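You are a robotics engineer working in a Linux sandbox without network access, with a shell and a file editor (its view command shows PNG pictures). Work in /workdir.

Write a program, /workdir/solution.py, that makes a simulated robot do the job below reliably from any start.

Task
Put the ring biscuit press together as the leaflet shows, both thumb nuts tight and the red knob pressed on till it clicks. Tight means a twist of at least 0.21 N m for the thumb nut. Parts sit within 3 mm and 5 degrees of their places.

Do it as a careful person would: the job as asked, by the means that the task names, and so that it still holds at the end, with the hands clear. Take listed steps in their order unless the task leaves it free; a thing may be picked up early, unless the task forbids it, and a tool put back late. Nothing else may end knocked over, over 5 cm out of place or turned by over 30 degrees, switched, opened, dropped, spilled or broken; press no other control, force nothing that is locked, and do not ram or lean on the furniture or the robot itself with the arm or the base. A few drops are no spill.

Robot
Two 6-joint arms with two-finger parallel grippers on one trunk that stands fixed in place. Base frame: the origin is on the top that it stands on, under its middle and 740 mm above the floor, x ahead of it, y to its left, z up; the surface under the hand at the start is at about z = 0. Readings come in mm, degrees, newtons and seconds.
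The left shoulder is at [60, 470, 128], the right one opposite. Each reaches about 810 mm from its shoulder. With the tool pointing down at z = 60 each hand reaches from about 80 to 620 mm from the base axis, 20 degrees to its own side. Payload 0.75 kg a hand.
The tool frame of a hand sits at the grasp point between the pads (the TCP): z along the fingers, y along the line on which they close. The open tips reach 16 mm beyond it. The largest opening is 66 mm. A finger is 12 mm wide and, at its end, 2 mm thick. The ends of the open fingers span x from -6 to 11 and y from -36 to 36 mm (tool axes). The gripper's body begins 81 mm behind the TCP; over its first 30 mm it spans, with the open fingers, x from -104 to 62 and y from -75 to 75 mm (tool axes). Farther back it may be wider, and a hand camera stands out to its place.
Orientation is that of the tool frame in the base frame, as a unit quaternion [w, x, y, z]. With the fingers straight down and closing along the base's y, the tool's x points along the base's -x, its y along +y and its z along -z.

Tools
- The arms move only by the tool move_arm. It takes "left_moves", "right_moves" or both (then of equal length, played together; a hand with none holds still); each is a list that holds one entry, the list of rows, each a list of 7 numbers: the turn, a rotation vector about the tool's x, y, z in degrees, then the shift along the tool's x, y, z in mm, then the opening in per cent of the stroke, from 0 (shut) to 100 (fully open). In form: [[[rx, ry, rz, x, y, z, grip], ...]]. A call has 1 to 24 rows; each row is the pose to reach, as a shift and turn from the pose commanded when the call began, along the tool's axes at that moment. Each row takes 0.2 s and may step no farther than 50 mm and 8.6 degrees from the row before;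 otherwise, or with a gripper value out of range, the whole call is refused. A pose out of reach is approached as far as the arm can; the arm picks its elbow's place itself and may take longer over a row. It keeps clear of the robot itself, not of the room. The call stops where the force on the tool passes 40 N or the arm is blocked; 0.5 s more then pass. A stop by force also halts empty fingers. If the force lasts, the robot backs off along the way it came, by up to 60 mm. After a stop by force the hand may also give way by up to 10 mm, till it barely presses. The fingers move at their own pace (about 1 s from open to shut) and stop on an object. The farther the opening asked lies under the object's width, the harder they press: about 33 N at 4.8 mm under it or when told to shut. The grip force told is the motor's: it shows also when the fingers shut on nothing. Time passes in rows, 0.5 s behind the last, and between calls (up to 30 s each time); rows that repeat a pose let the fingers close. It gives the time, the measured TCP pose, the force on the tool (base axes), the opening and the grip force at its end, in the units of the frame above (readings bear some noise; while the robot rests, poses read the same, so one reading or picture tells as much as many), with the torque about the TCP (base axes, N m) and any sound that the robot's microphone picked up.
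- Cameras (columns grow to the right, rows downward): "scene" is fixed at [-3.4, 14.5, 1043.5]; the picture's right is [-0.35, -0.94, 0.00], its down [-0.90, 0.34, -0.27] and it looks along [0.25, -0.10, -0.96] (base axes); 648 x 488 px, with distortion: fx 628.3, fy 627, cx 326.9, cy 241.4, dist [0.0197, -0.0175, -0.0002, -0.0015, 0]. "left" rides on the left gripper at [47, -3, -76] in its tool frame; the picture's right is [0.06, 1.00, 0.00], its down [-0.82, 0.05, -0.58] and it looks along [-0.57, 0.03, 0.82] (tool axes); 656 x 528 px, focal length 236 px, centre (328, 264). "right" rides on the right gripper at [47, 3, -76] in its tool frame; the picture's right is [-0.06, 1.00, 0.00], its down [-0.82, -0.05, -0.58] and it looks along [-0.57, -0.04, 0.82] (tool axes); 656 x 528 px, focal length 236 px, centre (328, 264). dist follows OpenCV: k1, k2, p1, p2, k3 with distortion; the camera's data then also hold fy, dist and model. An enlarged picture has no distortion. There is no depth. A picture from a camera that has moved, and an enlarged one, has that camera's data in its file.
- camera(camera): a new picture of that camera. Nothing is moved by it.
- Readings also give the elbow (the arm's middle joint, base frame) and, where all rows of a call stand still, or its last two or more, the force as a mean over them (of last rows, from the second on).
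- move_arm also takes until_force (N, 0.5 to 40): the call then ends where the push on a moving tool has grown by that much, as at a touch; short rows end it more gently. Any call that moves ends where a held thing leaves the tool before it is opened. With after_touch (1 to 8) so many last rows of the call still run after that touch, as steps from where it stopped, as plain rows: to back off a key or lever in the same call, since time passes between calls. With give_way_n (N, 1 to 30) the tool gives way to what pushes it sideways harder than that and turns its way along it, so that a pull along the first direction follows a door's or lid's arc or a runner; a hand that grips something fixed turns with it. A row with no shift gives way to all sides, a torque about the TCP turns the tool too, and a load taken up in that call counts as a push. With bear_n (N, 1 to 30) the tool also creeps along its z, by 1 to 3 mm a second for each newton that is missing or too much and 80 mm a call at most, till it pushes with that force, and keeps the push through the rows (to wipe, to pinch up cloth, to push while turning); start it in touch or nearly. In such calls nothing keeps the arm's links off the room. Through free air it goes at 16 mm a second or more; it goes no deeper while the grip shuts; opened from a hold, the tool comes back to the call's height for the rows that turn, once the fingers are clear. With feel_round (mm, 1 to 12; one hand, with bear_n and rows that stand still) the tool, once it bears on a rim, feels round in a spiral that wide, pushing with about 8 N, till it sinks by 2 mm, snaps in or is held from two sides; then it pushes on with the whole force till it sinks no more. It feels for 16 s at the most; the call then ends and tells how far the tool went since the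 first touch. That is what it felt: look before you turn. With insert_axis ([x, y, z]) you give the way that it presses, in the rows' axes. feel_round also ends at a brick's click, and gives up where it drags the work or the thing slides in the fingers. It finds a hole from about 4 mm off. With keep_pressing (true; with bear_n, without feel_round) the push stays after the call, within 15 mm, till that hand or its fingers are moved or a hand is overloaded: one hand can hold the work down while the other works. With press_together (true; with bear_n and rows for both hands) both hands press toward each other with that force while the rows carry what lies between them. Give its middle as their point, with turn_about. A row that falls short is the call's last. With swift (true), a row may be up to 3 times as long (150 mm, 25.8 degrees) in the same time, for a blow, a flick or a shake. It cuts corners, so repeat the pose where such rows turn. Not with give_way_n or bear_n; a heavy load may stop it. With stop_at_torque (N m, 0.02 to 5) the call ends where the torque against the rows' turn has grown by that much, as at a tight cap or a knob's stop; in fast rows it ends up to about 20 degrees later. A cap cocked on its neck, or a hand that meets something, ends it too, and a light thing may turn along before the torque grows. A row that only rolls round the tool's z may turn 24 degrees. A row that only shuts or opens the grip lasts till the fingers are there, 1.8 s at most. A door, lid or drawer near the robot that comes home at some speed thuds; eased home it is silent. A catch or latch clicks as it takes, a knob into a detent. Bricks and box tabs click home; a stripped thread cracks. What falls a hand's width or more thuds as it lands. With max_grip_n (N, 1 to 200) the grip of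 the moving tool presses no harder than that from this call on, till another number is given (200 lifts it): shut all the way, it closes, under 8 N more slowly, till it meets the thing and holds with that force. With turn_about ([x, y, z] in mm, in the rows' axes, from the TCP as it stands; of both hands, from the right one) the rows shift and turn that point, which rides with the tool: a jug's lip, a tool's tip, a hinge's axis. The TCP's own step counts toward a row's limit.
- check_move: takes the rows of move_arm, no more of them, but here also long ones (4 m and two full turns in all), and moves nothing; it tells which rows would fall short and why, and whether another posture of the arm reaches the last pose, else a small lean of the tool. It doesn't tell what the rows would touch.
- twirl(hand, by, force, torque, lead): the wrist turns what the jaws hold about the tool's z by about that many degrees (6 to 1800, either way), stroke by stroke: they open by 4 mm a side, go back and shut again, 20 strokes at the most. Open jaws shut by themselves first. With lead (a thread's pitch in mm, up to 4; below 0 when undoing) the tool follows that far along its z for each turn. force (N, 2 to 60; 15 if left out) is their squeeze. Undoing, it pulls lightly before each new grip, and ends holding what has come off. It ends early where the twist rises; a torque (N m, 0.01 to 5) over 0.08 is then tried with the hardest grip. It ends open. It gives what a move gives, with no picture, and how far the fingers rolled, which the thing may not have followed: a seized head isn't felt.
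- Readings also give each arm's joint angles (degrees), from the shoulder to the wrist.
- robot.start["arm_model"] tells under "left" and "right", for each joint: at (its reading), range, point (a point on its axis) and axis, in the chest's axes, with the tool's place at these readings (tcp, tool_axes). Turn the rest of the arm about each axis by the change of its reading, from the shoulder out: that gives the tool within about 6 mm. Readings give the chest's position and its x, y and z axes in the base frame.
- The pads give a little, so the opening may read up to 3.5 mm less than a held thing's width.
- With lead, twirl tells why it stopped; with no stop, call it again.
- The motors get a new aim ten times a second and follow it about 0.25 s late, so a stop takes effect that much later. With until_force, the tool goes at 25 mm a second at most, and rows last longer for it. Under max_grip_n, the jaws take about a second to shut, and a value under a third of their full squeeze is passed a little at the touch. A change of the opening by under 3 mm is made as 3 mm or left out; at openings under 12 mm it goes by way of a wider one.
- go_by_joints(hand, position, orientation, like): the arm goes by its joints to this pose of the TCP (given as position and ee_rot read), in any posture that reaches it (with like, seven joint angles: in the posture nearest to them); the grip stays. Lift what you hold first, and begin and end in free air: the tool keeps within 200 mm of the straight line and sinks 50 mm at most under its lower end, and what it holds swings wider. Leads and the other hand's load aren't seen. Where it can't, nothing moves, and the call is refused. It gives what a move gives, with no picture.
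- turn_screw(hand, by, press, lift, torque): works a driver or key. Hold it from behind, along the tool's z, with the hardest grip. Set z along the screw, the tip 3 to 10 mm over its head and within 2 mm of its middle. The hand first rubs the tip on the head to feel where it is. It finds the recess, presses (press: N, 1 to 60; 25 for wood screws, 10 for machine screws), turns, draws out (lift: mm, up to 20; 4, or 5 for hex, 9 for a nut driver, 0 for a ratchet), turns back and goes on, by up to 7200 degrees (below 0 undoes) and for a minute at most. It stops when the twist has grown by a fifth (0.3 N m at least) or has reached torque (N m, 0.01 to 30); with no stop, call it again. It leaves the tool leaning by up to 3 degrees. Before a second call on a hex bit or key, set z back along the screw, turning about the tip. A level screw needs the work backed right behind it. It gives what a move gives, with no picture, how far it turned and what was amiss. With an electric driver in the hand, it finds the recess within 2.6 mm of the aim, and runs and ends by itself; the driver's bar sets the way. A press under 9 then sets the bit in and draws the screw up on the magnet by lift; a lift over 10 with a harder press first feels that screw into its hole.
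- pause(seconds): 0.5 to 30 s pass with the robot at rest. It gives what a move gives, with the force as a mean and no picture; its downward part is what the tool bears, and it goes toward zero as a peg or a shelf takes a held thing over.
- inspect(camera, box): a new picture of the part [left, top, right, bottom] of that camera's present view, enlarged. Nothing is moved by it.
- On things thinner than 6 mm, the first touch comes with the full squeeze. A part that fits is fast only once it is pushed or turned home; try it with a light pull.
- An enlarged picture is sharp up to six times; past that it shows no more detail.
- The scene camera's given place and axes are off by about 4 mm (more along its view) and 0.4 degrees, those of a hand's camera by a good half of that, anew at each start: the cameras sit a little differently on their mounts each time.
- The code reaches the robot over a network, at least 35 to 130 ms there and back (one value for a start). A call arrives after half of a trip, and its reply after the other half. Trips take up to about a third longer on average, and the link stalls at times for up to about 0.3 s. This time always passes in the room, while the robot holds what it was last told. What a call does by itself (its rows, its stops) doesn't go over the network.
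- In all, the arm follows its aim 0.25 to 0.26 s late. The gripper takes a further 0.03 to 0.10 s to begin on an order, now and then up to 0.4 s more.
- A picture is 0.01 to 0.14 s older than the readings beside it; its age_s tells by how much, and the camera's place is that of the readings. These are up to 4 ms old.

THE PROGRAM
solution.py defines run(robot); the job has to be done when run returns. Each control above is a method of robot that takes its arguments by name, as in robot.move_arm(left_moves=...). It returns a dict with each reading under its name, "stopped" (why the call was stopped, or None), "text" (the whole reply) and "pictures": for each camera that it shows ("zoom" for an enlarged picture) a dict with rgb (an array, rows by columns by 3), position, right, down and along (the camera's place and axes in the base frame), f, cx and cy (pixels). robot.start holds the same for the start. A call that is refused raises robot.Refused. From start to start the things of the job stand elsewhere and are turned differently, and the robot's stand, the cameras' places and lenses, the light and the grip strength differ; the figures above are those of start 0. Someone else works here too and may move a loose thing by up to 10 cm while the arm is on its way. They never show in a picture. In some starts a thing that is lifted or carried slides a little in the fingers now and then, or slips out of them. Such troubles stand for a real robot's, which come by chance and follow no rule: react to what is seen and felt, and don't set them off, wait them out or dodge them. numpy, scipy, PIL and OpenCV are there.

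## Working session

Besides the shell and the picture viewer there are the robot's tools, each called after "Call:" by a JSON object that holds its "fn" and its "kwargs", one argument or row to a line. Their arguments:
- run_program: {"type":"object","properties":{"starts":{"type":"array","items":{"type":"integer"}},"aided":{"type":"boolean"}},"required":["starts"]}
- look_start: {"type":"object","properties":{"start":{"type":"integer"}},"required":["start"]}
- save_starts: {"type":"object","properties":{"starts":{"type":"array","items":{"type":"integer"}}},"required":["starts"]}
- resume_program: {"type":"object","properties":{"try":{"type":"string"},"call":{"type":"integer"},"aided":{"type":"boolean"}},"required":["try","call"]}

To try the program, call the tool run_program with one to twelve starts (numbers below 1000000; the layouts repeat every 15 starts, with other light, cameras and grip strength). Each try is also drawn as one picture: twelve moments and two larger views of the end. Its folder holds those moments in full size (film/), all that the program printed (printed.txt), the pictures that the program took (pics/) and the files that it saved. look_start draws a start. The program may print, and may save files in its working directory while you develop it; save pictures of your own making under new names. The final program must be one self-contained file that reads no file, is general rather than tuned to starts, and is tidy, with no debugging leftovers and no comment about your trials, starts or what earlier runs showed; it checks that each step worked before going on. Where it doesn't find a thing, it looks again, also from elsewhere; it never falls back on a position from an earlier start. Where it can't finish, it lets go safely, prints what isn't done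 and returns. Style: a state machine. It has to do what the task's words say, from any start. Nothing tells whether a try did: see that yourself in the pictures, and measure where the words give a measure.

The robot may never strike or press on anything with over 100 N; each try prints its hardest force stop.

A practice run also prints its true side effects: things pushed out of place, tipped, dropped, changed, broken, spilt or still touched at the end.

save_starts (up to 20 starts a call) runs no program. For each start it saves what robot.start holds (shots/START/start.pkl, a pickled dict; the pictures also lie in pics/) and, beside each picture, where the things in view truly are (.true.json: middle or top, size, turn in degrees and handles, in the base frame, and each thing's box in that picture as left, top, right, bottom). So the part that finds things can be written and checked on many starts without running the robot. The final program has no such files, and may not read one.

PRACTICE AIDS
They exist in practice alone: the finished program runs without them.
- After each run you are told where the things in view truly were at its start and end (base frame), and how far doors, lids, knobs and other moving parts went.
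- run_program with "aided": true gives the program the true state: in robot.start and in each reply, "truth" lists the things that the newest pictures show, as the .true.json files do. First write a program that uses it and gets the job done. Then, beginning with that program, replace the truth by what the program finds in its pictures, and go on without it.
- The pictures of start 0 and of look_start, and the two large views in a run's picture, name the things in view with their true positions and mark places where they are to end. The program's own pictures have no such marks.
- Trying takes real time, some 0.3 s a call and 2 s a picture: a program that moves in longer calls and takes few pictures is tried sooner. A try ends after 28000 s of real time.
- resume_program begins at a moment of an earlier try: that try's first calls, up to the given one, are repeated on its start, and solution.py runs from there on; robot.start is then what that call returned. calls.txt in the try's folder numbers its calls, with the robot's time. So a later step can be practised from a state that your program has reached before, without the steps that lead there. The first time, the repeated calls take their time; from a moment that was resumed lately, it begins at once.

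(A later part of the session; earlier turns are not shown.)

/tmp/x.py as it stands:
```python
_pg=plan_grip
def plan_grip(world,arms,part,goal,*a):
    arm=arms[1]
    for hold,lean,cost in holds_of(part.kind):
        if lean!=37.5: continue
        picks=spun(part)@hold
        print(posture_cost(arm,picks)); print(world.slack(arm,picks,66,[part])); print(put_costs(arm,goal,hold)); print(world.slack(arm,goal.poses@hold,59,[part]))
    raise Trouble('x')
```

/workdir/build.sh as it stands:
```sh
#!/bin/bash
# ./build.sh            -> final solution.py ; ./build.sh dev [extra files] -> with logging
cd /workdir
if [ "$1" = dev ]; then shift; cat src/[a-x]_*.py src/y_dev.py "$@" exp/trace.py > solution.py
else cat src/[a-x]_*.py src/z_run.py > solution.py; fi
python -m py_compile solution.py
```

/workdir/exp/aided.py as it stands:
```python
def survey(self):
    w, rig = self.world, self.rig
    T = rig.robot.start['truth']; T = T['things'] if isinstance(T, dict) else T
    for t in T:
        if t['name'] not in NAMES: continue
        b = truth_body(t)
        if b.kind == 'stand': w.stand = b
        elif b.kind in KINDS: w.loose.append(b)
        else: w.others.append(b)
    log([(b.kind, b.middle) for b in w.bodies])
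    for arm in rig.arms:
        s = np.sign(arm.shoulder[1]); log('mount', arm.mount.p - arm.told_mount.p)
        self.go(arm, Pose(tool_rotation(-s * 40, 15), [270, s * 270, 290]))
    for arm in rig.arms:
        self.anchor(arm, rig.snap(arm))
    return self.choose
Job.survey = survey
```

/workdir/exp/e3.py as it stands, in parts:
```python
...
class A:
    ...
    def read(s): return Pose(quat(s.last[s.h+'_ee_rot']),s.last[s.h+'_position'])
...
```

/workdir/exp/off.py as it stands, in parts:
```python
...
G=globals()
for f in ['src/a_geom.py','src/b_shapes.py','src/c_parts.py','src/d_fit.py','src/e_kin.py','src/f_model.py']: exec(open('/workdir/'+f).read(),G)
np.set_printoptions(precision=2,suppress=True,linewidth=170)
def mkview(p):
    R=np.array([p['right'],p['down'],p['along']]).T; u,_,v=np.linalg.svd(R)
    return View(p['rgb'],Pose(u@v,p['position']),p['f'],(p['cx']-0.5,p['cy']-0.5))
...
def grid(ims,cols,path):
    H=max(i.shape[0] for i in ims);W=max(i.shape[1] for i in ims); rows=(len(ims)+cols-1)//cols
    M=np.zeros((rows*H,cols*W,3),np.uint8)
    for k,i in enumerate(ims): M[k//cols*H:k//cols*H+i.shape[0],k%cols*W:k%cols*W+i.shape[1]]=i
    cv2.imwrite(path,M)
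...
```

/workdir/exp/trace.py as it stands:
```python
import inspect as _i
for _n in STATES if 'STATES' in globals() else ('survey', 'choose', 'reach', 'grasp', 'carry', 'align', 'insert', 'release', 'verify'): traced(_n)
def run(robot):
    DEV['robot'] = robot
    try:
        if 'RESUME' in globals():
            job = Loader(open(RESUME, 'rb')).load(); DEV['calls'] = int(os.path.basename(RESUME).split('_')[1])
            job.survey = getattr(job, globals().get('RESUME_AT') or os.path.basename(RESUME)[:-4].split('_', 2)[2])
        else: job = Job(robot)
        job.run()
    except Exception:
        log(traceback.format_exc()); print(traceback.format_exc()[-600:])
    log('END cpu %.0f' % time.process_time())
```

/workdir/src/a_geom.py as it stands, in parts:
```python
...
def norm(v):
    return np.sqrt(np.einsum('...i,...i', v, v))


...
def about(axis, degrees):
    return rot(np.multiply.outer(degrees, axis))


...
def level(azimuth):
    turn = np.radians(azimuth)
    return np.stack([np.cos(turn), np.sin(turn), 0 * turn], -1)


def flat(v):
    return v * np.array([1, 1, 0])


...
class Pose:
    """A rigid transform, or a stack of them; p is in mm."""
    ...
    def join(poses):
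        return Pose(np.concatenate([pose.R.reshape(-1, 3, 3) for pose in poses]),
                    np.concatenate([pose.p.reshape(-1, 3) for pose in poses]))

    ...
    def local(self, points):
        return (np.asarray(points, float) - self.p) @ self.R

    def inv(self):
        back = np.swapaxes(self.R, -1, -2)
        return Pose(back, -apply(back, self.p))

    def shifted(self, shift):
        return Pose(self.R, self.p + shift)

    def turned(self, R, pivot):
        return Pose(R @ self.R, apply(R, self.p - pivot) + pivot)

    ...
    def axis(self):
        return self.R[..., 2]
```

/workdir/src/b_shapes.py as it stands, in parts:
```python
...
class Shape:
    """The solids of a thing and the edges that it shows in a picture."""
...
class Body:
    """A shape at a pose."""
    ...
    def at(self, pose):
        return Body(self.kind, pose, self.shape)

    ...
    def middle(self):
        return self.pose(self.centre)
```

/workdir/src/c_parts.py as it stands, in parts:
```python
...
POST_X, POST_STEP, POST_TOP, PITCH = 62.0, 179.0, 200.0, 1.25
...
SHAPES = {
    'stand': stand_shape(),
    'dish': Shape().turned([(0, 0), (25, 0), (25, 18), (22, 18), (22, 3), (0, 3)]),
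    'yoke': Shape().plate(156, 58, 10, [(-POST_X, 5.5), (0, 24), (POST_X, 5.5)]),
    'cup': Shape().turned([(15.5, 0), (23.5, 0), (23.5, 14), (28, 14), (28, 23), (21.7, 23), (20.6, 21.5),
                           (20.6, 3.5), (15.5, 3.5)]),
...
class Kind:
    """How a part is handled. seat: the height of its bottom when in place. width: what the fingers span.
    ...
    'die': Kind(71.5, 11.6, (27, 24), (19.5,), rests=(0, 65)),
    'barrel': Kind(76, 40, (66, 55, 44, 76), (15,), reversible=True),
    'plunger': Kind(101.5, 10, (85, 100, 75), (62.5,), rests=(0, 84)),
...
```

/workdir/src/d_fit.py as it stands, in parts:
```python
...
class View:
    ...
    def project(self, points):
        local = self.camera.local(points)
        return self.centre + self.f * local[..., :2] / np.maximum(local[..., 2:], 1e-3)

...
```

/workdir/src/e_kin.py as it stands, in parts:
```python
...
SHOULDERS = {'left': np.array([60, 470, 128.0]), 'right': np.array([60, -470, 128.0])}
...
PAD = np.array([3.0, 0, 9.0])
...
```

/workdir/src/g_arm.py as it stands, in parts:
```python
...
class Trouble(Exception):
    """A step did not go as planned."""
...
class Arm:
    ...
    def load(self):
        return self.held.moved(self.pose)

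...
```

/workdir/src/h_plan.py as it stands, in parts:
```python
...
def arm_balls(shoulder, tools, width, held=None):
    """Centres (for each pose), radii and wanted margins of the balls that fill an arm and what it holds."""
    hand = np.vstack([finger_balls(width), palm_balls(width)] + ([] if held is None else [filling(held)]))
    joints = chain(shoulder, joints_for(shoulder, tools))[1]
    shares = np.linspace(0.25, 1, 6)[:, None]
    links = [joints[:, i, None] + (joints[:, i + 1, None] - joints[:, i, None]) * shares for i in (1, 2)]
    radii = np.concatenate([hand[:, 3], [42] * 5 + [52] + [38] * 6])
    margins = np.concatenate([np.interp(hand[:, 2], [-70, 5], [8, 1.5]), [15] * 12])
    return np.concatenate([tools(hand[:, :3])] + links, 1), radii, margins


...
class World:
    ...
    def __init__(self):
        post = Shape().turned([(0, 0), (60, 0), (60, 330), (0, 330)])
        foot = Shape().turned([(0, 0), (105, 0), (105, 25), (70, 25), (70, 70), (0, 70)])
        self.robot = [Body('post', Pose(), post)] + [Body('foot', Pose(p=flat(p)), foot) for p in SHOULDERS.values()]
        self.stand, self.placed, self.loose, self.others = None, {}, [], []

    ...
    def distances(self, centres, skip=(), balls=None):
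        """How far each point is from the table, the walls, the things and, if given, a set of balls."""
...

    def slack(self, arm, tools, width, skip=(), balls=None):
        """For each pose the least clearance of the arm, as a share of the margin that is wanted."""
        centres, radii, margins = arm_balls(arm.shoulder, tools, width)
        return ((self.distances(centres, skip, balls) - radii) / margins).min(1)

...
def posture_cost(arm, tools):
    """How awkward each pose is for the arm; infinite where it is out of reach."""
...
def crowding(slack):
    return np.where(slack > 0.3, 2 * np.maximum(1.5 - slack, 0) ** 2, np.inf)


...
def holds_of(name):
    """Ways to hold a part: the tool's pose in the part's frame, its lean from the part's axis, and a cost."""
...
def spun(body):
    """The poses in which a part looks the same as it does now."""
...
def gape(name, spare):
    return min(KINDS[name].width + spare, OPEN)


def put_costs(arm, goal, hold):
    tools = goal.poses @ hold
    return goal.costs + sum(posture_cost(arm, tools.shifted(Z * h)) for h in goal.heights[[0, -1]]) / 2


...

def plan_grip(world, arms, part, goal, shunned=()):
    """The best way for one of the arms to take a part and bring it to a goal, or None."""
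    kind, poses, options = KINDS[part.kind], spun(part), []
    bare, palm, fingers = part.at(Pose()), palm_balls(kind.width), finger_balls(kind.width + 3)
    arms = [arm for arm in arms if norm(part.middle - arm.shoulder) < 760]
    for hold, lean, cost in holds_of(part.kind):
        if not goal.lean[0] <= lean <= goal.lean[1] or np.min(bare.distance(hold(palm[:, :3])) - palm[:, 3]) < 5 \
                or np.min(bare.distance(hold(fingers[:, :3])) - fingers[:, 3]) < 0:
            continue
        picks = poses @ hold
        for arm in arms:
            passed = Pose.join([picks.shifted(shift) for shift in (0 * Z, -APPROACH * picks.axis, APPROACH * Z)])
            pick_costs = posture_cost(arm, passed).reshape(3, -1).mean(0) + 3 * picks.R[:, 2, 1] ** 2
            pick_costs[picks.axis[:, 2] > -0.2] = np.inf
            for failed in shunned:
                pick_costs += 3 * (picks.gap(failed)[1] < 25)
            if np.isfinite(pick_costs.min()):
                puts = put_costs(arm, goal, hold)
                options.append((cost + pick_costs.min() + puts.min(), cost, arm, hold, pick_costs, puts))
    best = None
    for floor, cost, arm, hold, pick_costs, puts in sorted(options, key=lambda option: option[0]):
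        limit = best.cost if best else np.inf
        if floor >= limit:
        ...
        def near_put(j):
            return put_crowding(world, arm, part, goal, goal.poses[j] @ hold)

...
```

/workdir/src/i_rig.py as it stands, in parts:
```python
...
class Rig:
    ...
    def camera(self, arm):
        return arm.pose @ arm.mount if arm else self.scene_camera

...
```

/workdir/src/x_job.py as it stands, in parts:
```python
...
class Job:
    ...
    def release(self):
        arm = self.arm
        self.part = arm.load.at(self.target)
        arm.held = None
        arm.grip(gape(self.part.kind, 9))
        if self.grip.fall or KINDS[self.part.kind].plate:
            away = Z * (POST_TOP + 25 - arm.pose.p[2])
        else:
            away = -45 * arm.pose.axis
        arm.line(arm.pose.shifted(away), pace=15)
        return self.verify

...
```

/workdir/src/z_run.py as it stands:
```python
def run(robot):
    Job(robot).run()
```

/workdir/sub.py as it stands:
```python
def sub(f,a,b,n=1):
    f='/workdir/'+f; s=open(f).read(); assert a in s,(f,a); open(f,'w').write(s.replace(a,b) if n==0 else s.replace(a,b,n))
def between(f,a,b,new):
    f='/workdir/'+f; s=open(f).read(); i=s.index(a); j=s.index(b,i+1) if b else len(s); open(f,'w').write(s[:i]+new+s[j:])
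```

```bash
cd /workdir; MOCKX=/tmp/x.py python exp/mock.py 7 | head -12; python - <<'E'
exec(open('/workdir/exp/off.py').read())
print(SHAPES['stand'].low,SHAPES['stand'].high,[(s.size,s.low,s.high,s.centre) for s in SHAPES['stand'].solids])
E
```

```text
[0.61 0.62 0.88 1.99  inf 1.76 0.8  0.62 0.62 0.64 0.7  0.79 0.92 1.11 1.36  inf  inf  inf 1.32 1.07 0.9  0.77 0.69 0.64]
[ 2.34  0.42  0.17  1.15  2.44  2.78  1.63  1.47  1.9   1.15  0.17  0.42  2.34  1.87  1.43 -0.91 -4.03 -1.73  1.66  2.55  3.47  3.47  3.47  3.47]
[ inf  inf  inf  inf 0.62 0.33 0.29 0.25 0.19 0.37 0.69 0.47 0.19 0.24 0.28 0.32 0.42  inf  inf  inf  inf  inf  inf  inf]
[-3.02 -1.8  -2.07 -2.7  -2.14 -0.77  0.38 -0.77 -2.14 -2.7  -2.07 -1.8  -3.02 -1.8  -2.07 -2.7  -2.14 -0.77  0.38 -0.77 -2.14 -2.7  -2.07 -2.1 ]
[0.6  0.6  0.84 1.91  inf 1.69 0.76 0.6  0.6  0.63 0.69 0.78 0.92 1.1  1.35  inf  inf  inf 1.31 1.07 0.89 0.77 0.68 0.63]
[ 2.82  1.13  0.99  1.77  2.99  3.16  2.11  1.97  2.34  1.77  0.99  1.13  2.82  2.3   1.94 -0.91 -4.03 -1.73  1.69  2.55  4.56  5.09  4.79  5.27]
[ inf  inf  inf  inf 0.63 0.33 0.29 0.25 0.19 0.34 0.65 0.44 0.18 0.23 0.28 0.32 0.43  inf  inf  inf  inf  inf  inf  inf]
[-3.02 -1.8  -2.07 -2.52 -2.14 -0.77  0.41 -0.77 -2.14 -2.52 -2.07 -1.8  -3.02 -1.8  -2.07 -2.52 -2.14 -0.77  0.41 -0.77 -2.14 -2.52 -2.07 -2.09]
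[0.63 0.65 0.95 2.12  inf 1.88 0.86 0.65 0.63 0.66 0.71 0.8  0.93 1.11 1.36  inf  inf  inf 1.32 1.08 0.91 0.78 0.7  0.65]
[ 0.13 -0.61 -1.1   0.13  0.13  0.13  0.13  0.13  0.13  0.13 -1.1  -0.61  0.13  0.13  0.13 -1.   -4.03 -1.82  0.13  0.13  0.13  0.13  0.13  0.13]
[ inf  inf  inf  inf 0.61 0.33 0.3  0.26 0.2  0.4  0.75 0.52 0.2  0.24 0.29 0.32 0.42  inf  inf  inf  inf  inf  inf  inf]
[-3.02 -1.8  -2.07 -2.7  -2.14 -1.8  -1.8  -1.8  -2.14 -2.7  -2.07 -1.8  -3.02 -1.8  -2.07 -2.7  -2.14 -1.8  -1.8  -1.8  -2.14 -2.7  -2.07 -2.13]
[-94.1 -54.1   0. ] [ 94.1  54.1 200. ] [(array([94.1, 54.1]), 0, 15.1, array([0., 0.])), (np.float64(33.0), np.float64(16.0), np.float64(20.0), array([0., 0.])), (np.float64(9.0), np.float64(16.0), np.float64(72.0), array([-62.,   0.])), (np.float64(5.0), np.float64(72.0), np.float64(179.0), array([-62.,   0.])), (np.float64(3.8), np.float64(179.0), np.float64(197.5), array([-62.,   0.])), (np.float64(3.0), np.float64(197.5), np.float64(200.0), array([-62.,   0.])), (np.float64(9.0), np.float64(16.0), np.float64(72.0), array([62.,  0.])), (np.float64(5.0), np.float64(72.0), np.float64(179.0), array([62.,  0.])), (np.float64(3.8), np.float64(179.0), np.float64(197.5), array([62.,  0.])), (np.float64(3.0), np.float64(197.5), np.float64(200.0), array([62.,  0.]))]
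```

```bash
cd /workdir; python - <<'E'
from sub import *
between('src/h_plan.py','def put_costs','def plan_grip','''def way_in(tools, goal):
    """How far back along the fingers the hand comes in from outside the posts."""
    return np.clip(POST_TOP - tools.p[..., 2] - goal.heights[-1], 0, 150)


def put_costs(arm, goal, hold):
    tools = goal.poses @ hold
    tops = tools.shifted(Z * goal.heights[-1])
    passed = Pose.join([tools, tops, tops.shifted(-way_in(tools, goal)[:, None] * tools.axis)])
    return goal.costs + posture_cost(arm, passed).reshape(3, -1).mean(0)


def put_crowding(world, arm, part, goal, tool):
    """The cost of what is near the hand as it brings a part, lets go and leaves; and how far the part has to fall."""
    width = gape(part.kind, 8)
    costs = crowding(world.slack(arm, tool.shifted(np.outer(goal.heights, Z)), width, [part]))
    totals = np.maximum.accumulate(costs[::-1])[::-1] + goal.heights / 10
    totals[goal.heights > goal.fall] = np.inf
    lowest = np.argmin(totals)
    if not goal.fall and np.isfinite(totals[lowest]):
        backs = np.outer(np.linspace(15, max(way_in(tool, goal), 45), 6), -tool.axis)
        totals[lowest] += crowding(world.slack(arm, tool.shifted(backs), width, [part])).max() / 2
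    return totals[lowest], goal.heights[lowest]


''')
sub('src/h_plan.py','np.where(slack > 0.3, 2 * np.maximum(1.5 - slack, 0) ** 2, np.inf)','np.where(slack > 0.3, 1.5 * np.maximum(2 - slack, 0) ** 2, np.inf)')
sub('src/h_plan.py','np.interp(hand[:, 2], [-70, 5], [8, 1.5]), [15] * 12','np.interp(hand[:, 2], [-70, 10], [8, 1.0]), [12] * 12')
sub('src/x_job.py','gape(self.part.kind, 9)','gape(self.part.kind, 8)')
E
./build.sh dev exp/aided.py && python exp/mock.py 7; grep -v "move\|STATE\|fit\|height\|placed\|in hand" /tmp/mock/log.txt | tail -n +5
```

```text
Trouble: no way to take the dish
start 7 sim 6 pics 2 cpu 7 placed 0
[4 6s 7] END cpu 9
```

```bash
cd /workdir; cat > /tmp/x.py <<'E'
def why(world,arm,tool,width,skip):
    c,r,m=arm_balls(arm.shoulder,Pose.join([tool]),width); d=world.distances(c,skip)[0]-r; i=np.argmin(d/m)
    return '%.1f/%.1f %s'%(d[i],m[i],tool.local(c[0,i]))
def plan_grip(world,arms,part,goal,*a):
    arm=arms[1]
    for hold,lean,cost in holds_of(part.kind):
        if not 20<lean<70: continue
        P=goal.poses@hold; pc=put_costs(arm,goal,hold)
        print(lean,hold(PAD),pc[[6,18]],why(world,arm,P[6],58,[part]),put_crowding(world,arm,part,goal,P[6]),world.slack(arm,spun(part)@hold,66,[part]).max())
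    raise Trouble('x')
E
MOCKX=/tmp/x.py python exp/mock.py 7 | head -24
```

```text
22.5 [ 0.  0. 14.] [0.11  inf] -2.0/6.6 [-17.  47. -54.] (np.float64(inf), np.float64(0.0)) 5.5393142763511385
30.0 [ 0.  0. 14.] [0.18  inf] -0.1/4.5 [-13.16  44.34 -30.  ] (np.float64(inf), np.float64(0.0)) 5.305135456081249
37.5 [ 0.  0. 14.] [0.28  inf] 2.2/4.5 [-13.16  44.34 -30.  ] (np.float64(inf), np.float64(0.0)) 5.202254956302259
45.0 [ 0.  0. 14.] [0.4 inf] 0.8/1.0 [ 7.96 30.66 15.  ] (np.float64(inf), np.float64(0.0)) 4.755467928678061
52.5 [ 0.  0. 14.] [0.54  inf] 0.9/1.0 [ 7.96 30.66 15.  ] (np.float64(inf), np.float64(0.0)) 3.4186575815686524
60.0 [ 0.  0. 14.] [0.7 inf] 1.2/1.0 [ 7.96 30.66 15.  ] (np.float64(inf), np.float64(0.0)) 1.6955944018203124
67.5 [ 0.  0. 14.] [0.87  inf] 7.7/8.0 [ 52.   0. -85.] (np.float64(inf), np.float64(0.0)) -0.037231806341826656
22.5 [ 0.  0. 17.] [0.11  inf] -2.0/6.6 [-17.  47. -54.] (np.float64(inf), np.float64(0.0)) 6.414766569661934
30.0 [ 0.  0. 17.] [0.18  inf] 0.3/4.5 [-13.16  44.34 -30.  ] (np.float64(inf), np.float64(0.0)) 6.936596581830583
37.5 [ 0.  0. 17.] [0.27  inf] 2.3/4.5 [-13.16  44.34 -30.  ] (np.float64(inf), np.float64(0.0)) 6.361548828994292
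45.0 [ 0.  0. 17.] [0.4 inf] 5.3/4.5 [-13.16  44.34 -30.  ] (np.float64(inf), np.float64(0.0)) 4.755467928678056
52.5 [ 0.  0. 17.] [0.54  inf] 8.9/4.5 [-13.16  44.34 -30.  ] (np.float64(inf), np.float64(0.0)) 3.7936575815686524
60.0 [ 0.  0. 17.] [0.7 inf] 31.0/12.0 [ -18.49  -36.95 -217.53] (np.float64(inf), np.float64(0.0)) 2.0705944018203124
67.5 [ 0.  0. 17.] [0.86  inf] 10.7/8.0 [ 52.   0. -85.] (np.float64(inf), np.float64(0.0)) 0.33776819365817334
22.5 [0. 0. 9.] [0.11  inf] -3.0/1.0 [ 7.95 30.66 15.  ] (np.float64(inf), np.float64(0.0)) 0.5393142763511385
30.0 [0. 0. 9.] [0.18  inf] -2.8/1.0 [ 7.96 30.66 15.  ] (np.float64(inf), np.float64(0.0)) 0.30513545608124915
37.5 [0. 0. 9.] [0.28  inf] -2.7/1.0 [ 7.96 30.66 15.  ] (np.float64(inf), np.float64(0.0)) 0.20225495630225865
45.0 [0. 0. 9.] [0.41  inf] -2.7/1.0 [ 7.96 30.66 15.  ] (np.float64(inf), np.float64(0.0)) 0.23243309088924846
52.5 [0. 0. 9.] [0.55  inf] -2.9/1.0 [ 7.96 30.66 15.  ] (np.float64(inf), np.float64(0.0)) 0.39515350359248735
60.0 [0. 0. 9.] [0.71  inf] -3.2/1.0 [ 7.96 30.66 15.  ] (np.float64(inf), np.float64(0.0)) 0.6876320030359864
67.5 [0. 0. 9.] [0.88  inf] -3.3/1.0 [ 7.96 30.66 15.  ] (np.float64(inf), np.float64(0.0)) -0.6622318063418267
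Trouble: x
start 7 sim 6 pics 2 cpu 2 placed 0
```

```bash
cd /workdir; python - <<'E'
from sub import *
sub('src/h_plan.py','''    return np.clip(POST_TOP - tools.p[..., 2] - goal.heights[-1], 0, 150)''','''    under = np.maximum(POST_TOP - tools.p[..., 2] - goal.heights[-1], 0)
    return np.minimum(under, 45 / (norm(flat(tools.axis)) + 0.01))''')
E
./build.sh dev exp/aided.py && python exp/mock.py 7; grep -v "move\|STATE\|fit\|height\|placed\|in hand" /tmp/mock/log.txt | tail -n +5
```

```text
Trouble: no clear way for the left arm
start 7 sim 94 pics 11 cpu 46 placed 2
[4 6s 6]   plan dish left cost 2.3 fall 0 pad [ 0.  0. 17.] lean 45 pick q [-77.  43.  73.  32.  23. -42.] put q [ -76.   32.   92.   54.   59. -108.] at [313.  26.  16.]
[21 31s 11]   plan yoke left cost 4.9 fall 34 pad [-0.    0.    9.53] lean 8 pick q [-43. -10. 144.   3.  53.  15.] put q [ -59.   28.   76.   -4.   69. -148.] at [313.  26.  72.]
[43 69s 16]   plan cup left cost 6.2 fall 0 pad [-0.  0. 21.] lean 60 pick q [-80.  57.  54.  59.  20. -68.] put q [-42.  22. 107. -80.  51. 118.] at [313.  26.  68.]
[53 94s 46] END cpu 47
```

```bash
cd /workdir; python - <<'E'
from sub import *
sub('src/h_plan.py','''            pick_costs[picks.axis[:, 2] > -0.2] = np.inf
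''','''            pick_costs += max(-np.sign(arm.shoulder[1]) * part.middle[1], 0) / 40
            pick_costs[picks.axis[:, 2] > -0.2] = np.inf
''')
E
./build.sh dev exp/aided.py && python exp/mock.py 7; grep -v "move\|STATE\|fit\|height\|placed\|in hand" /tmp/mock/log.txt | tail -n +5
```

```text
Trouble: no clear way for the right arm
start 7 sim 88 pics 11 cpu 47 placed 2
[4 6s 4]   plan dish right cost 2.6 fall 0 pad [ 0.  0. 17.] lean 45 pick q [ 82.  18. 120. -52.  63. 131.] put q [ 78.  40.  77. -51.  62. 102.] at [313.  26.  16.]
[21 29s 9]   plan yoke left cost 4.9 fall 34 pad [-0.    0.    9.53] lean 8 pick q [-43. -10. 144.   3.  53.  15.] put q [ -59.   28.   76.   -4.   69. -148.] at [313.  26.  72.]
[43 64s 14]   plan cup right cost 6.2 fall 0 pad [-0.  0. 21.] lean 60 pick q [ 80.  25. 118. -45.  85. 150.] put q [  47.   28.   96.   78.   50. -111.] at [313.  26.  68.]
[53 88s 47] END cpu 49
```

```bash
cd /workdir; cat > /tmp/t.py <<'E'
exec(open('/workdir/exp/off.py').read())
ims=[]
for s in (1,2,6,7,11,13):
    st=pickle.load(open(f'shots/{s}/start.pkl','rb')); v=mkview(st['pictures']['scene']); print(s,v.camera.p)
    im=v.rgb[:,:,::-1].copy()
    for z in range(0,700,100):
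        u=v.project(np.array([0,0,z])); cv2.circle(im,tuple(int(a) for a in u),3,(0,0,255),-1)
        for a in range(0,360,20):
            u=v.project(level(a)*(45 if z==0 else 30)+Z*z); cv2.circle(im,tuple(int(a) for a in u),1,(0,255,255),-1)
    ims.append(im)
grid(ims,3,'view/a.png')
E
python /tmp/t.py
```

```text
1 [-44.7 566.8 908.9]
2 [-210.4  441.7  805.9]
6 [-175.6  244.5 1371.3]
7 [-171.3  314.4 1327. ]
11 [-461.2  695.4 1045.9]
13 [-93.   14.2 651.7]
```

View /workdir/view/a.png

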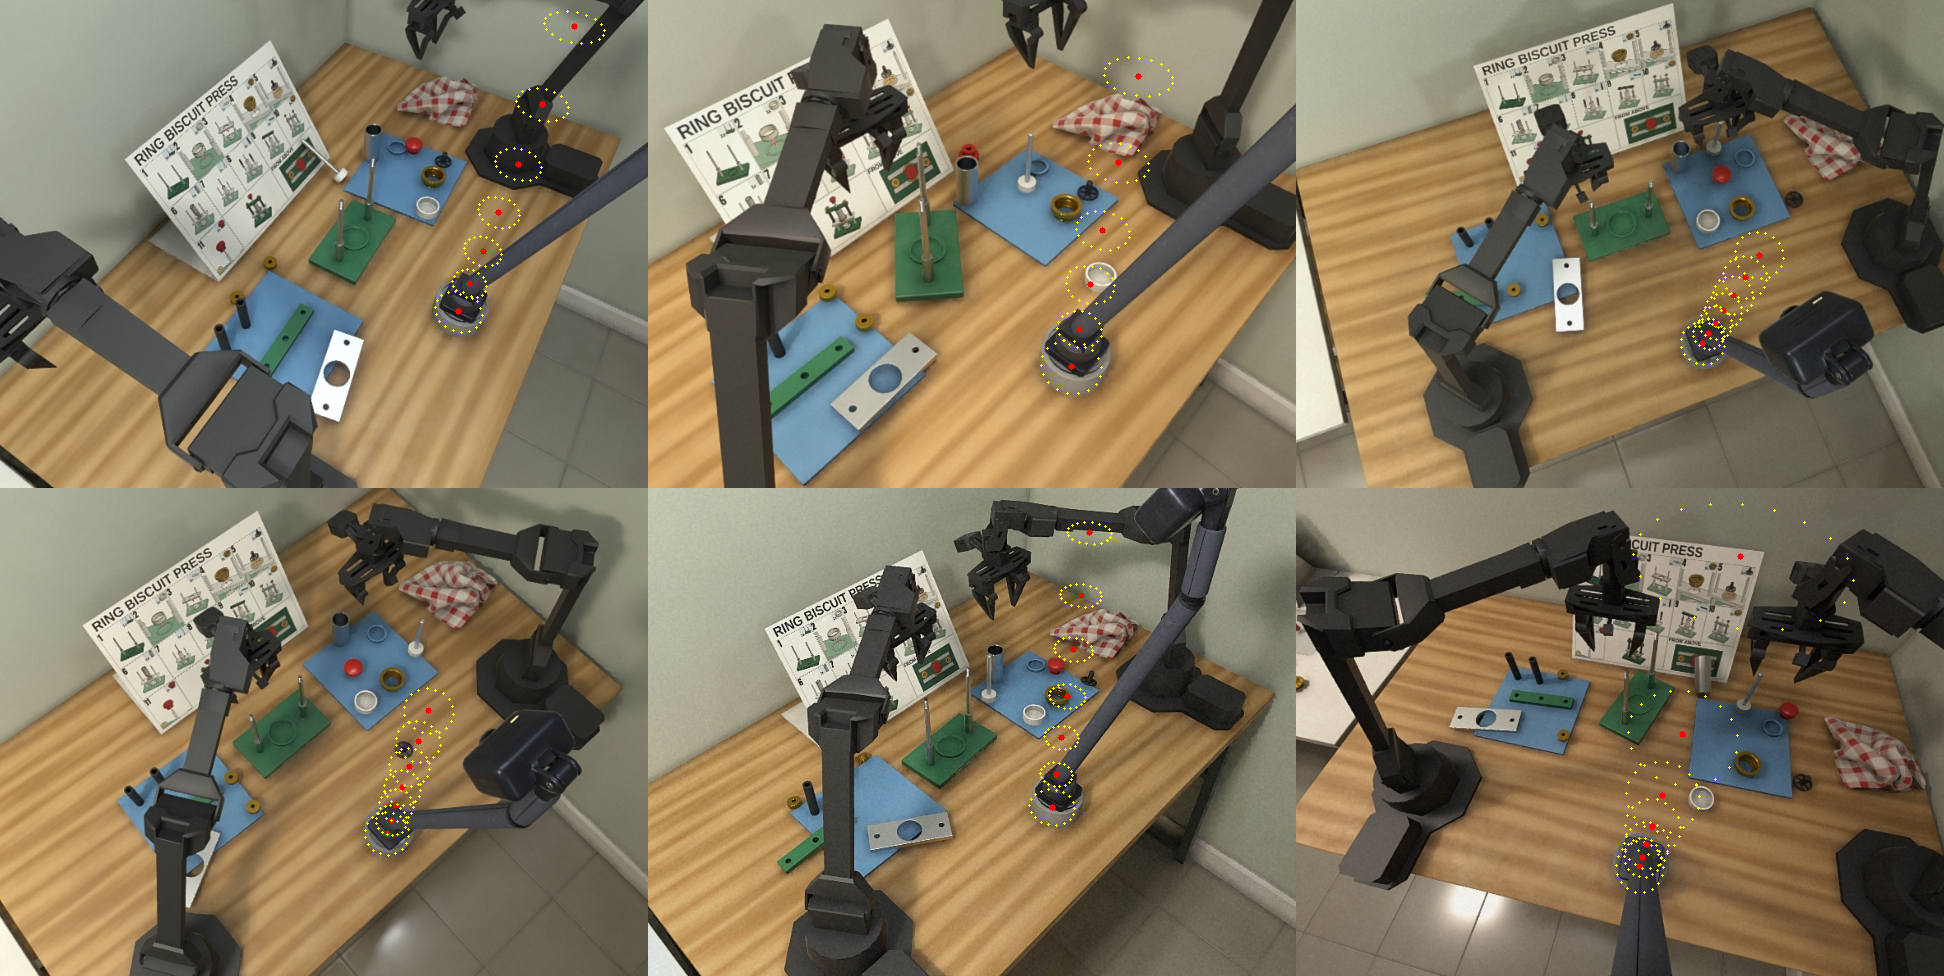

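```bash
cd /workdir; python - <<'E'
from sub import *
between('src/h_plan.py',"        post = Shape()","        self.stand,","""        post = Shape().turned([(0, 0), (48, 0), (48, 50), (34, 50), (34, 125), (0, 125)])
        boom = Shape().turned([(0, 0), (28, 0), (28, 550), (0, 550)])
        foot = Shape().turned([(0, 0), (105, 0), (105, 25), (70, 25), (70, 70), (0, 70)])
        self.robot = [Body('post', Pose(), post), Body('boom', Pose(about(Y, -20), 100 * Z), boom),
                      *[Body('foot', Pose(p=flat(p)), foot) for p in SHOULDERS.values()]]
""")
sub('src/h_plan.py','def slack(self, arm, tools, width, skip=(), balls=None):','def slack(self, arm, tools, width, skip=(), balls=None, held=None):')
sub('src/h_plan.py','centres, radii, margins = arm_balls(arm.shoulder, tools, width)','centres, radii, margins = arm_balls(arm.shoulder, tools, width, held)')
sub('src/h_plan.py','''    margins = np.concatenate([np.interp(hand[:, 2], [-70, 10], [8, 1.0]), [12] * 12])''','''    margins = np.concatenate([np.interp(hand[:, 2], [-70, 10], [8, 1.0]), [12] * 12])''')
between('src/h_plan.py','def put_crowding','def plan_grip','''def put_crowding(world, arm, part, goal, target, hold):
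    """The cost of what is near the hand as it brings a part, lets go and leaves; and how far the part has to fall."""
    width, tool = gape(part.kind, 8), target @ hold
    costs = crowding(world.slack(arm, tool.shifted(np.outer(goal.heights, Z)), width, [part]))
    totals = np.maximum.accumulate(costs[::-1])[::-1] + goal.heights / 10
    totals[goal.heights > goal.fall] = np.inf
    lowest = np.argmin(totals)
    if not goal.fall and np.isfinite(totals[lowest]):
        backs = tool.shifted(np.outer(np.linspace(15, max(way_in(tool, goal), 45), 5), -tool.axis))
        leaving = world.slack(arm, backs, width, [part])
        coming = world.slack(arm, backs.shifted(Z * goal.heights[-1]), width, [part], held=part.at(hold.inv()))
        totals[lowest] += crowding(np.minimum(leaving, coming)).max() / 2
    return totals[lowest], goal.heights[lowest]


''')
sub('src/h_plan.py','put_crowding(world, arm, part, goal, goal.poses[j] @ hold)','put_crowding(world, arm, part, goal, goal.poses[j], hold)')
sub('src/c_parts.py',"'barrel': Kind(76, 40, (66, 55, 44, 76), (15,)","'barrel': Kind(76, 40, (66, 55, 44, 76), (25, 15)")
E
./build.sh dev exp/aided.py && python exp/mock.py 7; grep -v "move\|STATE\|fit\|height\|placed\|in hand" /tmp/mock/log.txt | tail -n +5
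```

```text
Trouble: no way to take the cup
start 7 sim 63 pics 10 cpu 15 placed 2
[4 6s 4]   plan dish right cost 2.0 fall 0 pad [ 0.  0. 17.] lean 52 pick q [ 83.  26. 110. -48.  77. 139.] put q [ 80.  41.  79. -60.  64. 109.] at [313.  26.  16.]
[21 29s 9]   plan yoke left cost 4.9 fall 34 pad [-0.    0.    9.53] lean 8 pick q [-43. -10. 144.   3.  53.  15.] put q [ -59.   28.   76.   -4.   69. -148.] at [313.  26.  72.]
[43 63s 15] END cpu 17
```

```bash
cd /workdir && wc -l src/*.py exp/*.py && cat build.sh
```

```text
  126 src/a_geom.py
  203 src/b_shapes.py
   60 src/c_parts.py
  184 src/d_fit.py
   79 src/e_kin.py
   72 src/f_model.py
  118 src/g_arm.py
  306 src/h_plan.py
   92 src/i_rig.py
  194 src/x_job.py
   85 src/y_dev.py
    2 src/z_run.py
   17 exp/aided.py
   52 exp/base.py
   30 exp/dims.py
   26 exp/e1.py
   31 exp/e2.py
   30 exp/e3.py
   24 exp/e3b.py
   14 exp/e4.py
   22 exp/e5.py
   50 exp/mock.py
   60 exp/off.py
   60 exp/off_old.py
   13 exp/trace.py
 1950 total
#!/bin/bash
# ./build.sh            -> final solution.py ; ./build.sh dev [extra files] -> with logging
cd /workdir
if [ "$1" = dev ]; then shift; cat src/[a-x]_*.py src/y_dev.py "$@" exp/trace.py > solution.py
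else cat src/[a-x]_*.py src/z_run.py > solution.py; fi
python -m py_compile solution.py
```

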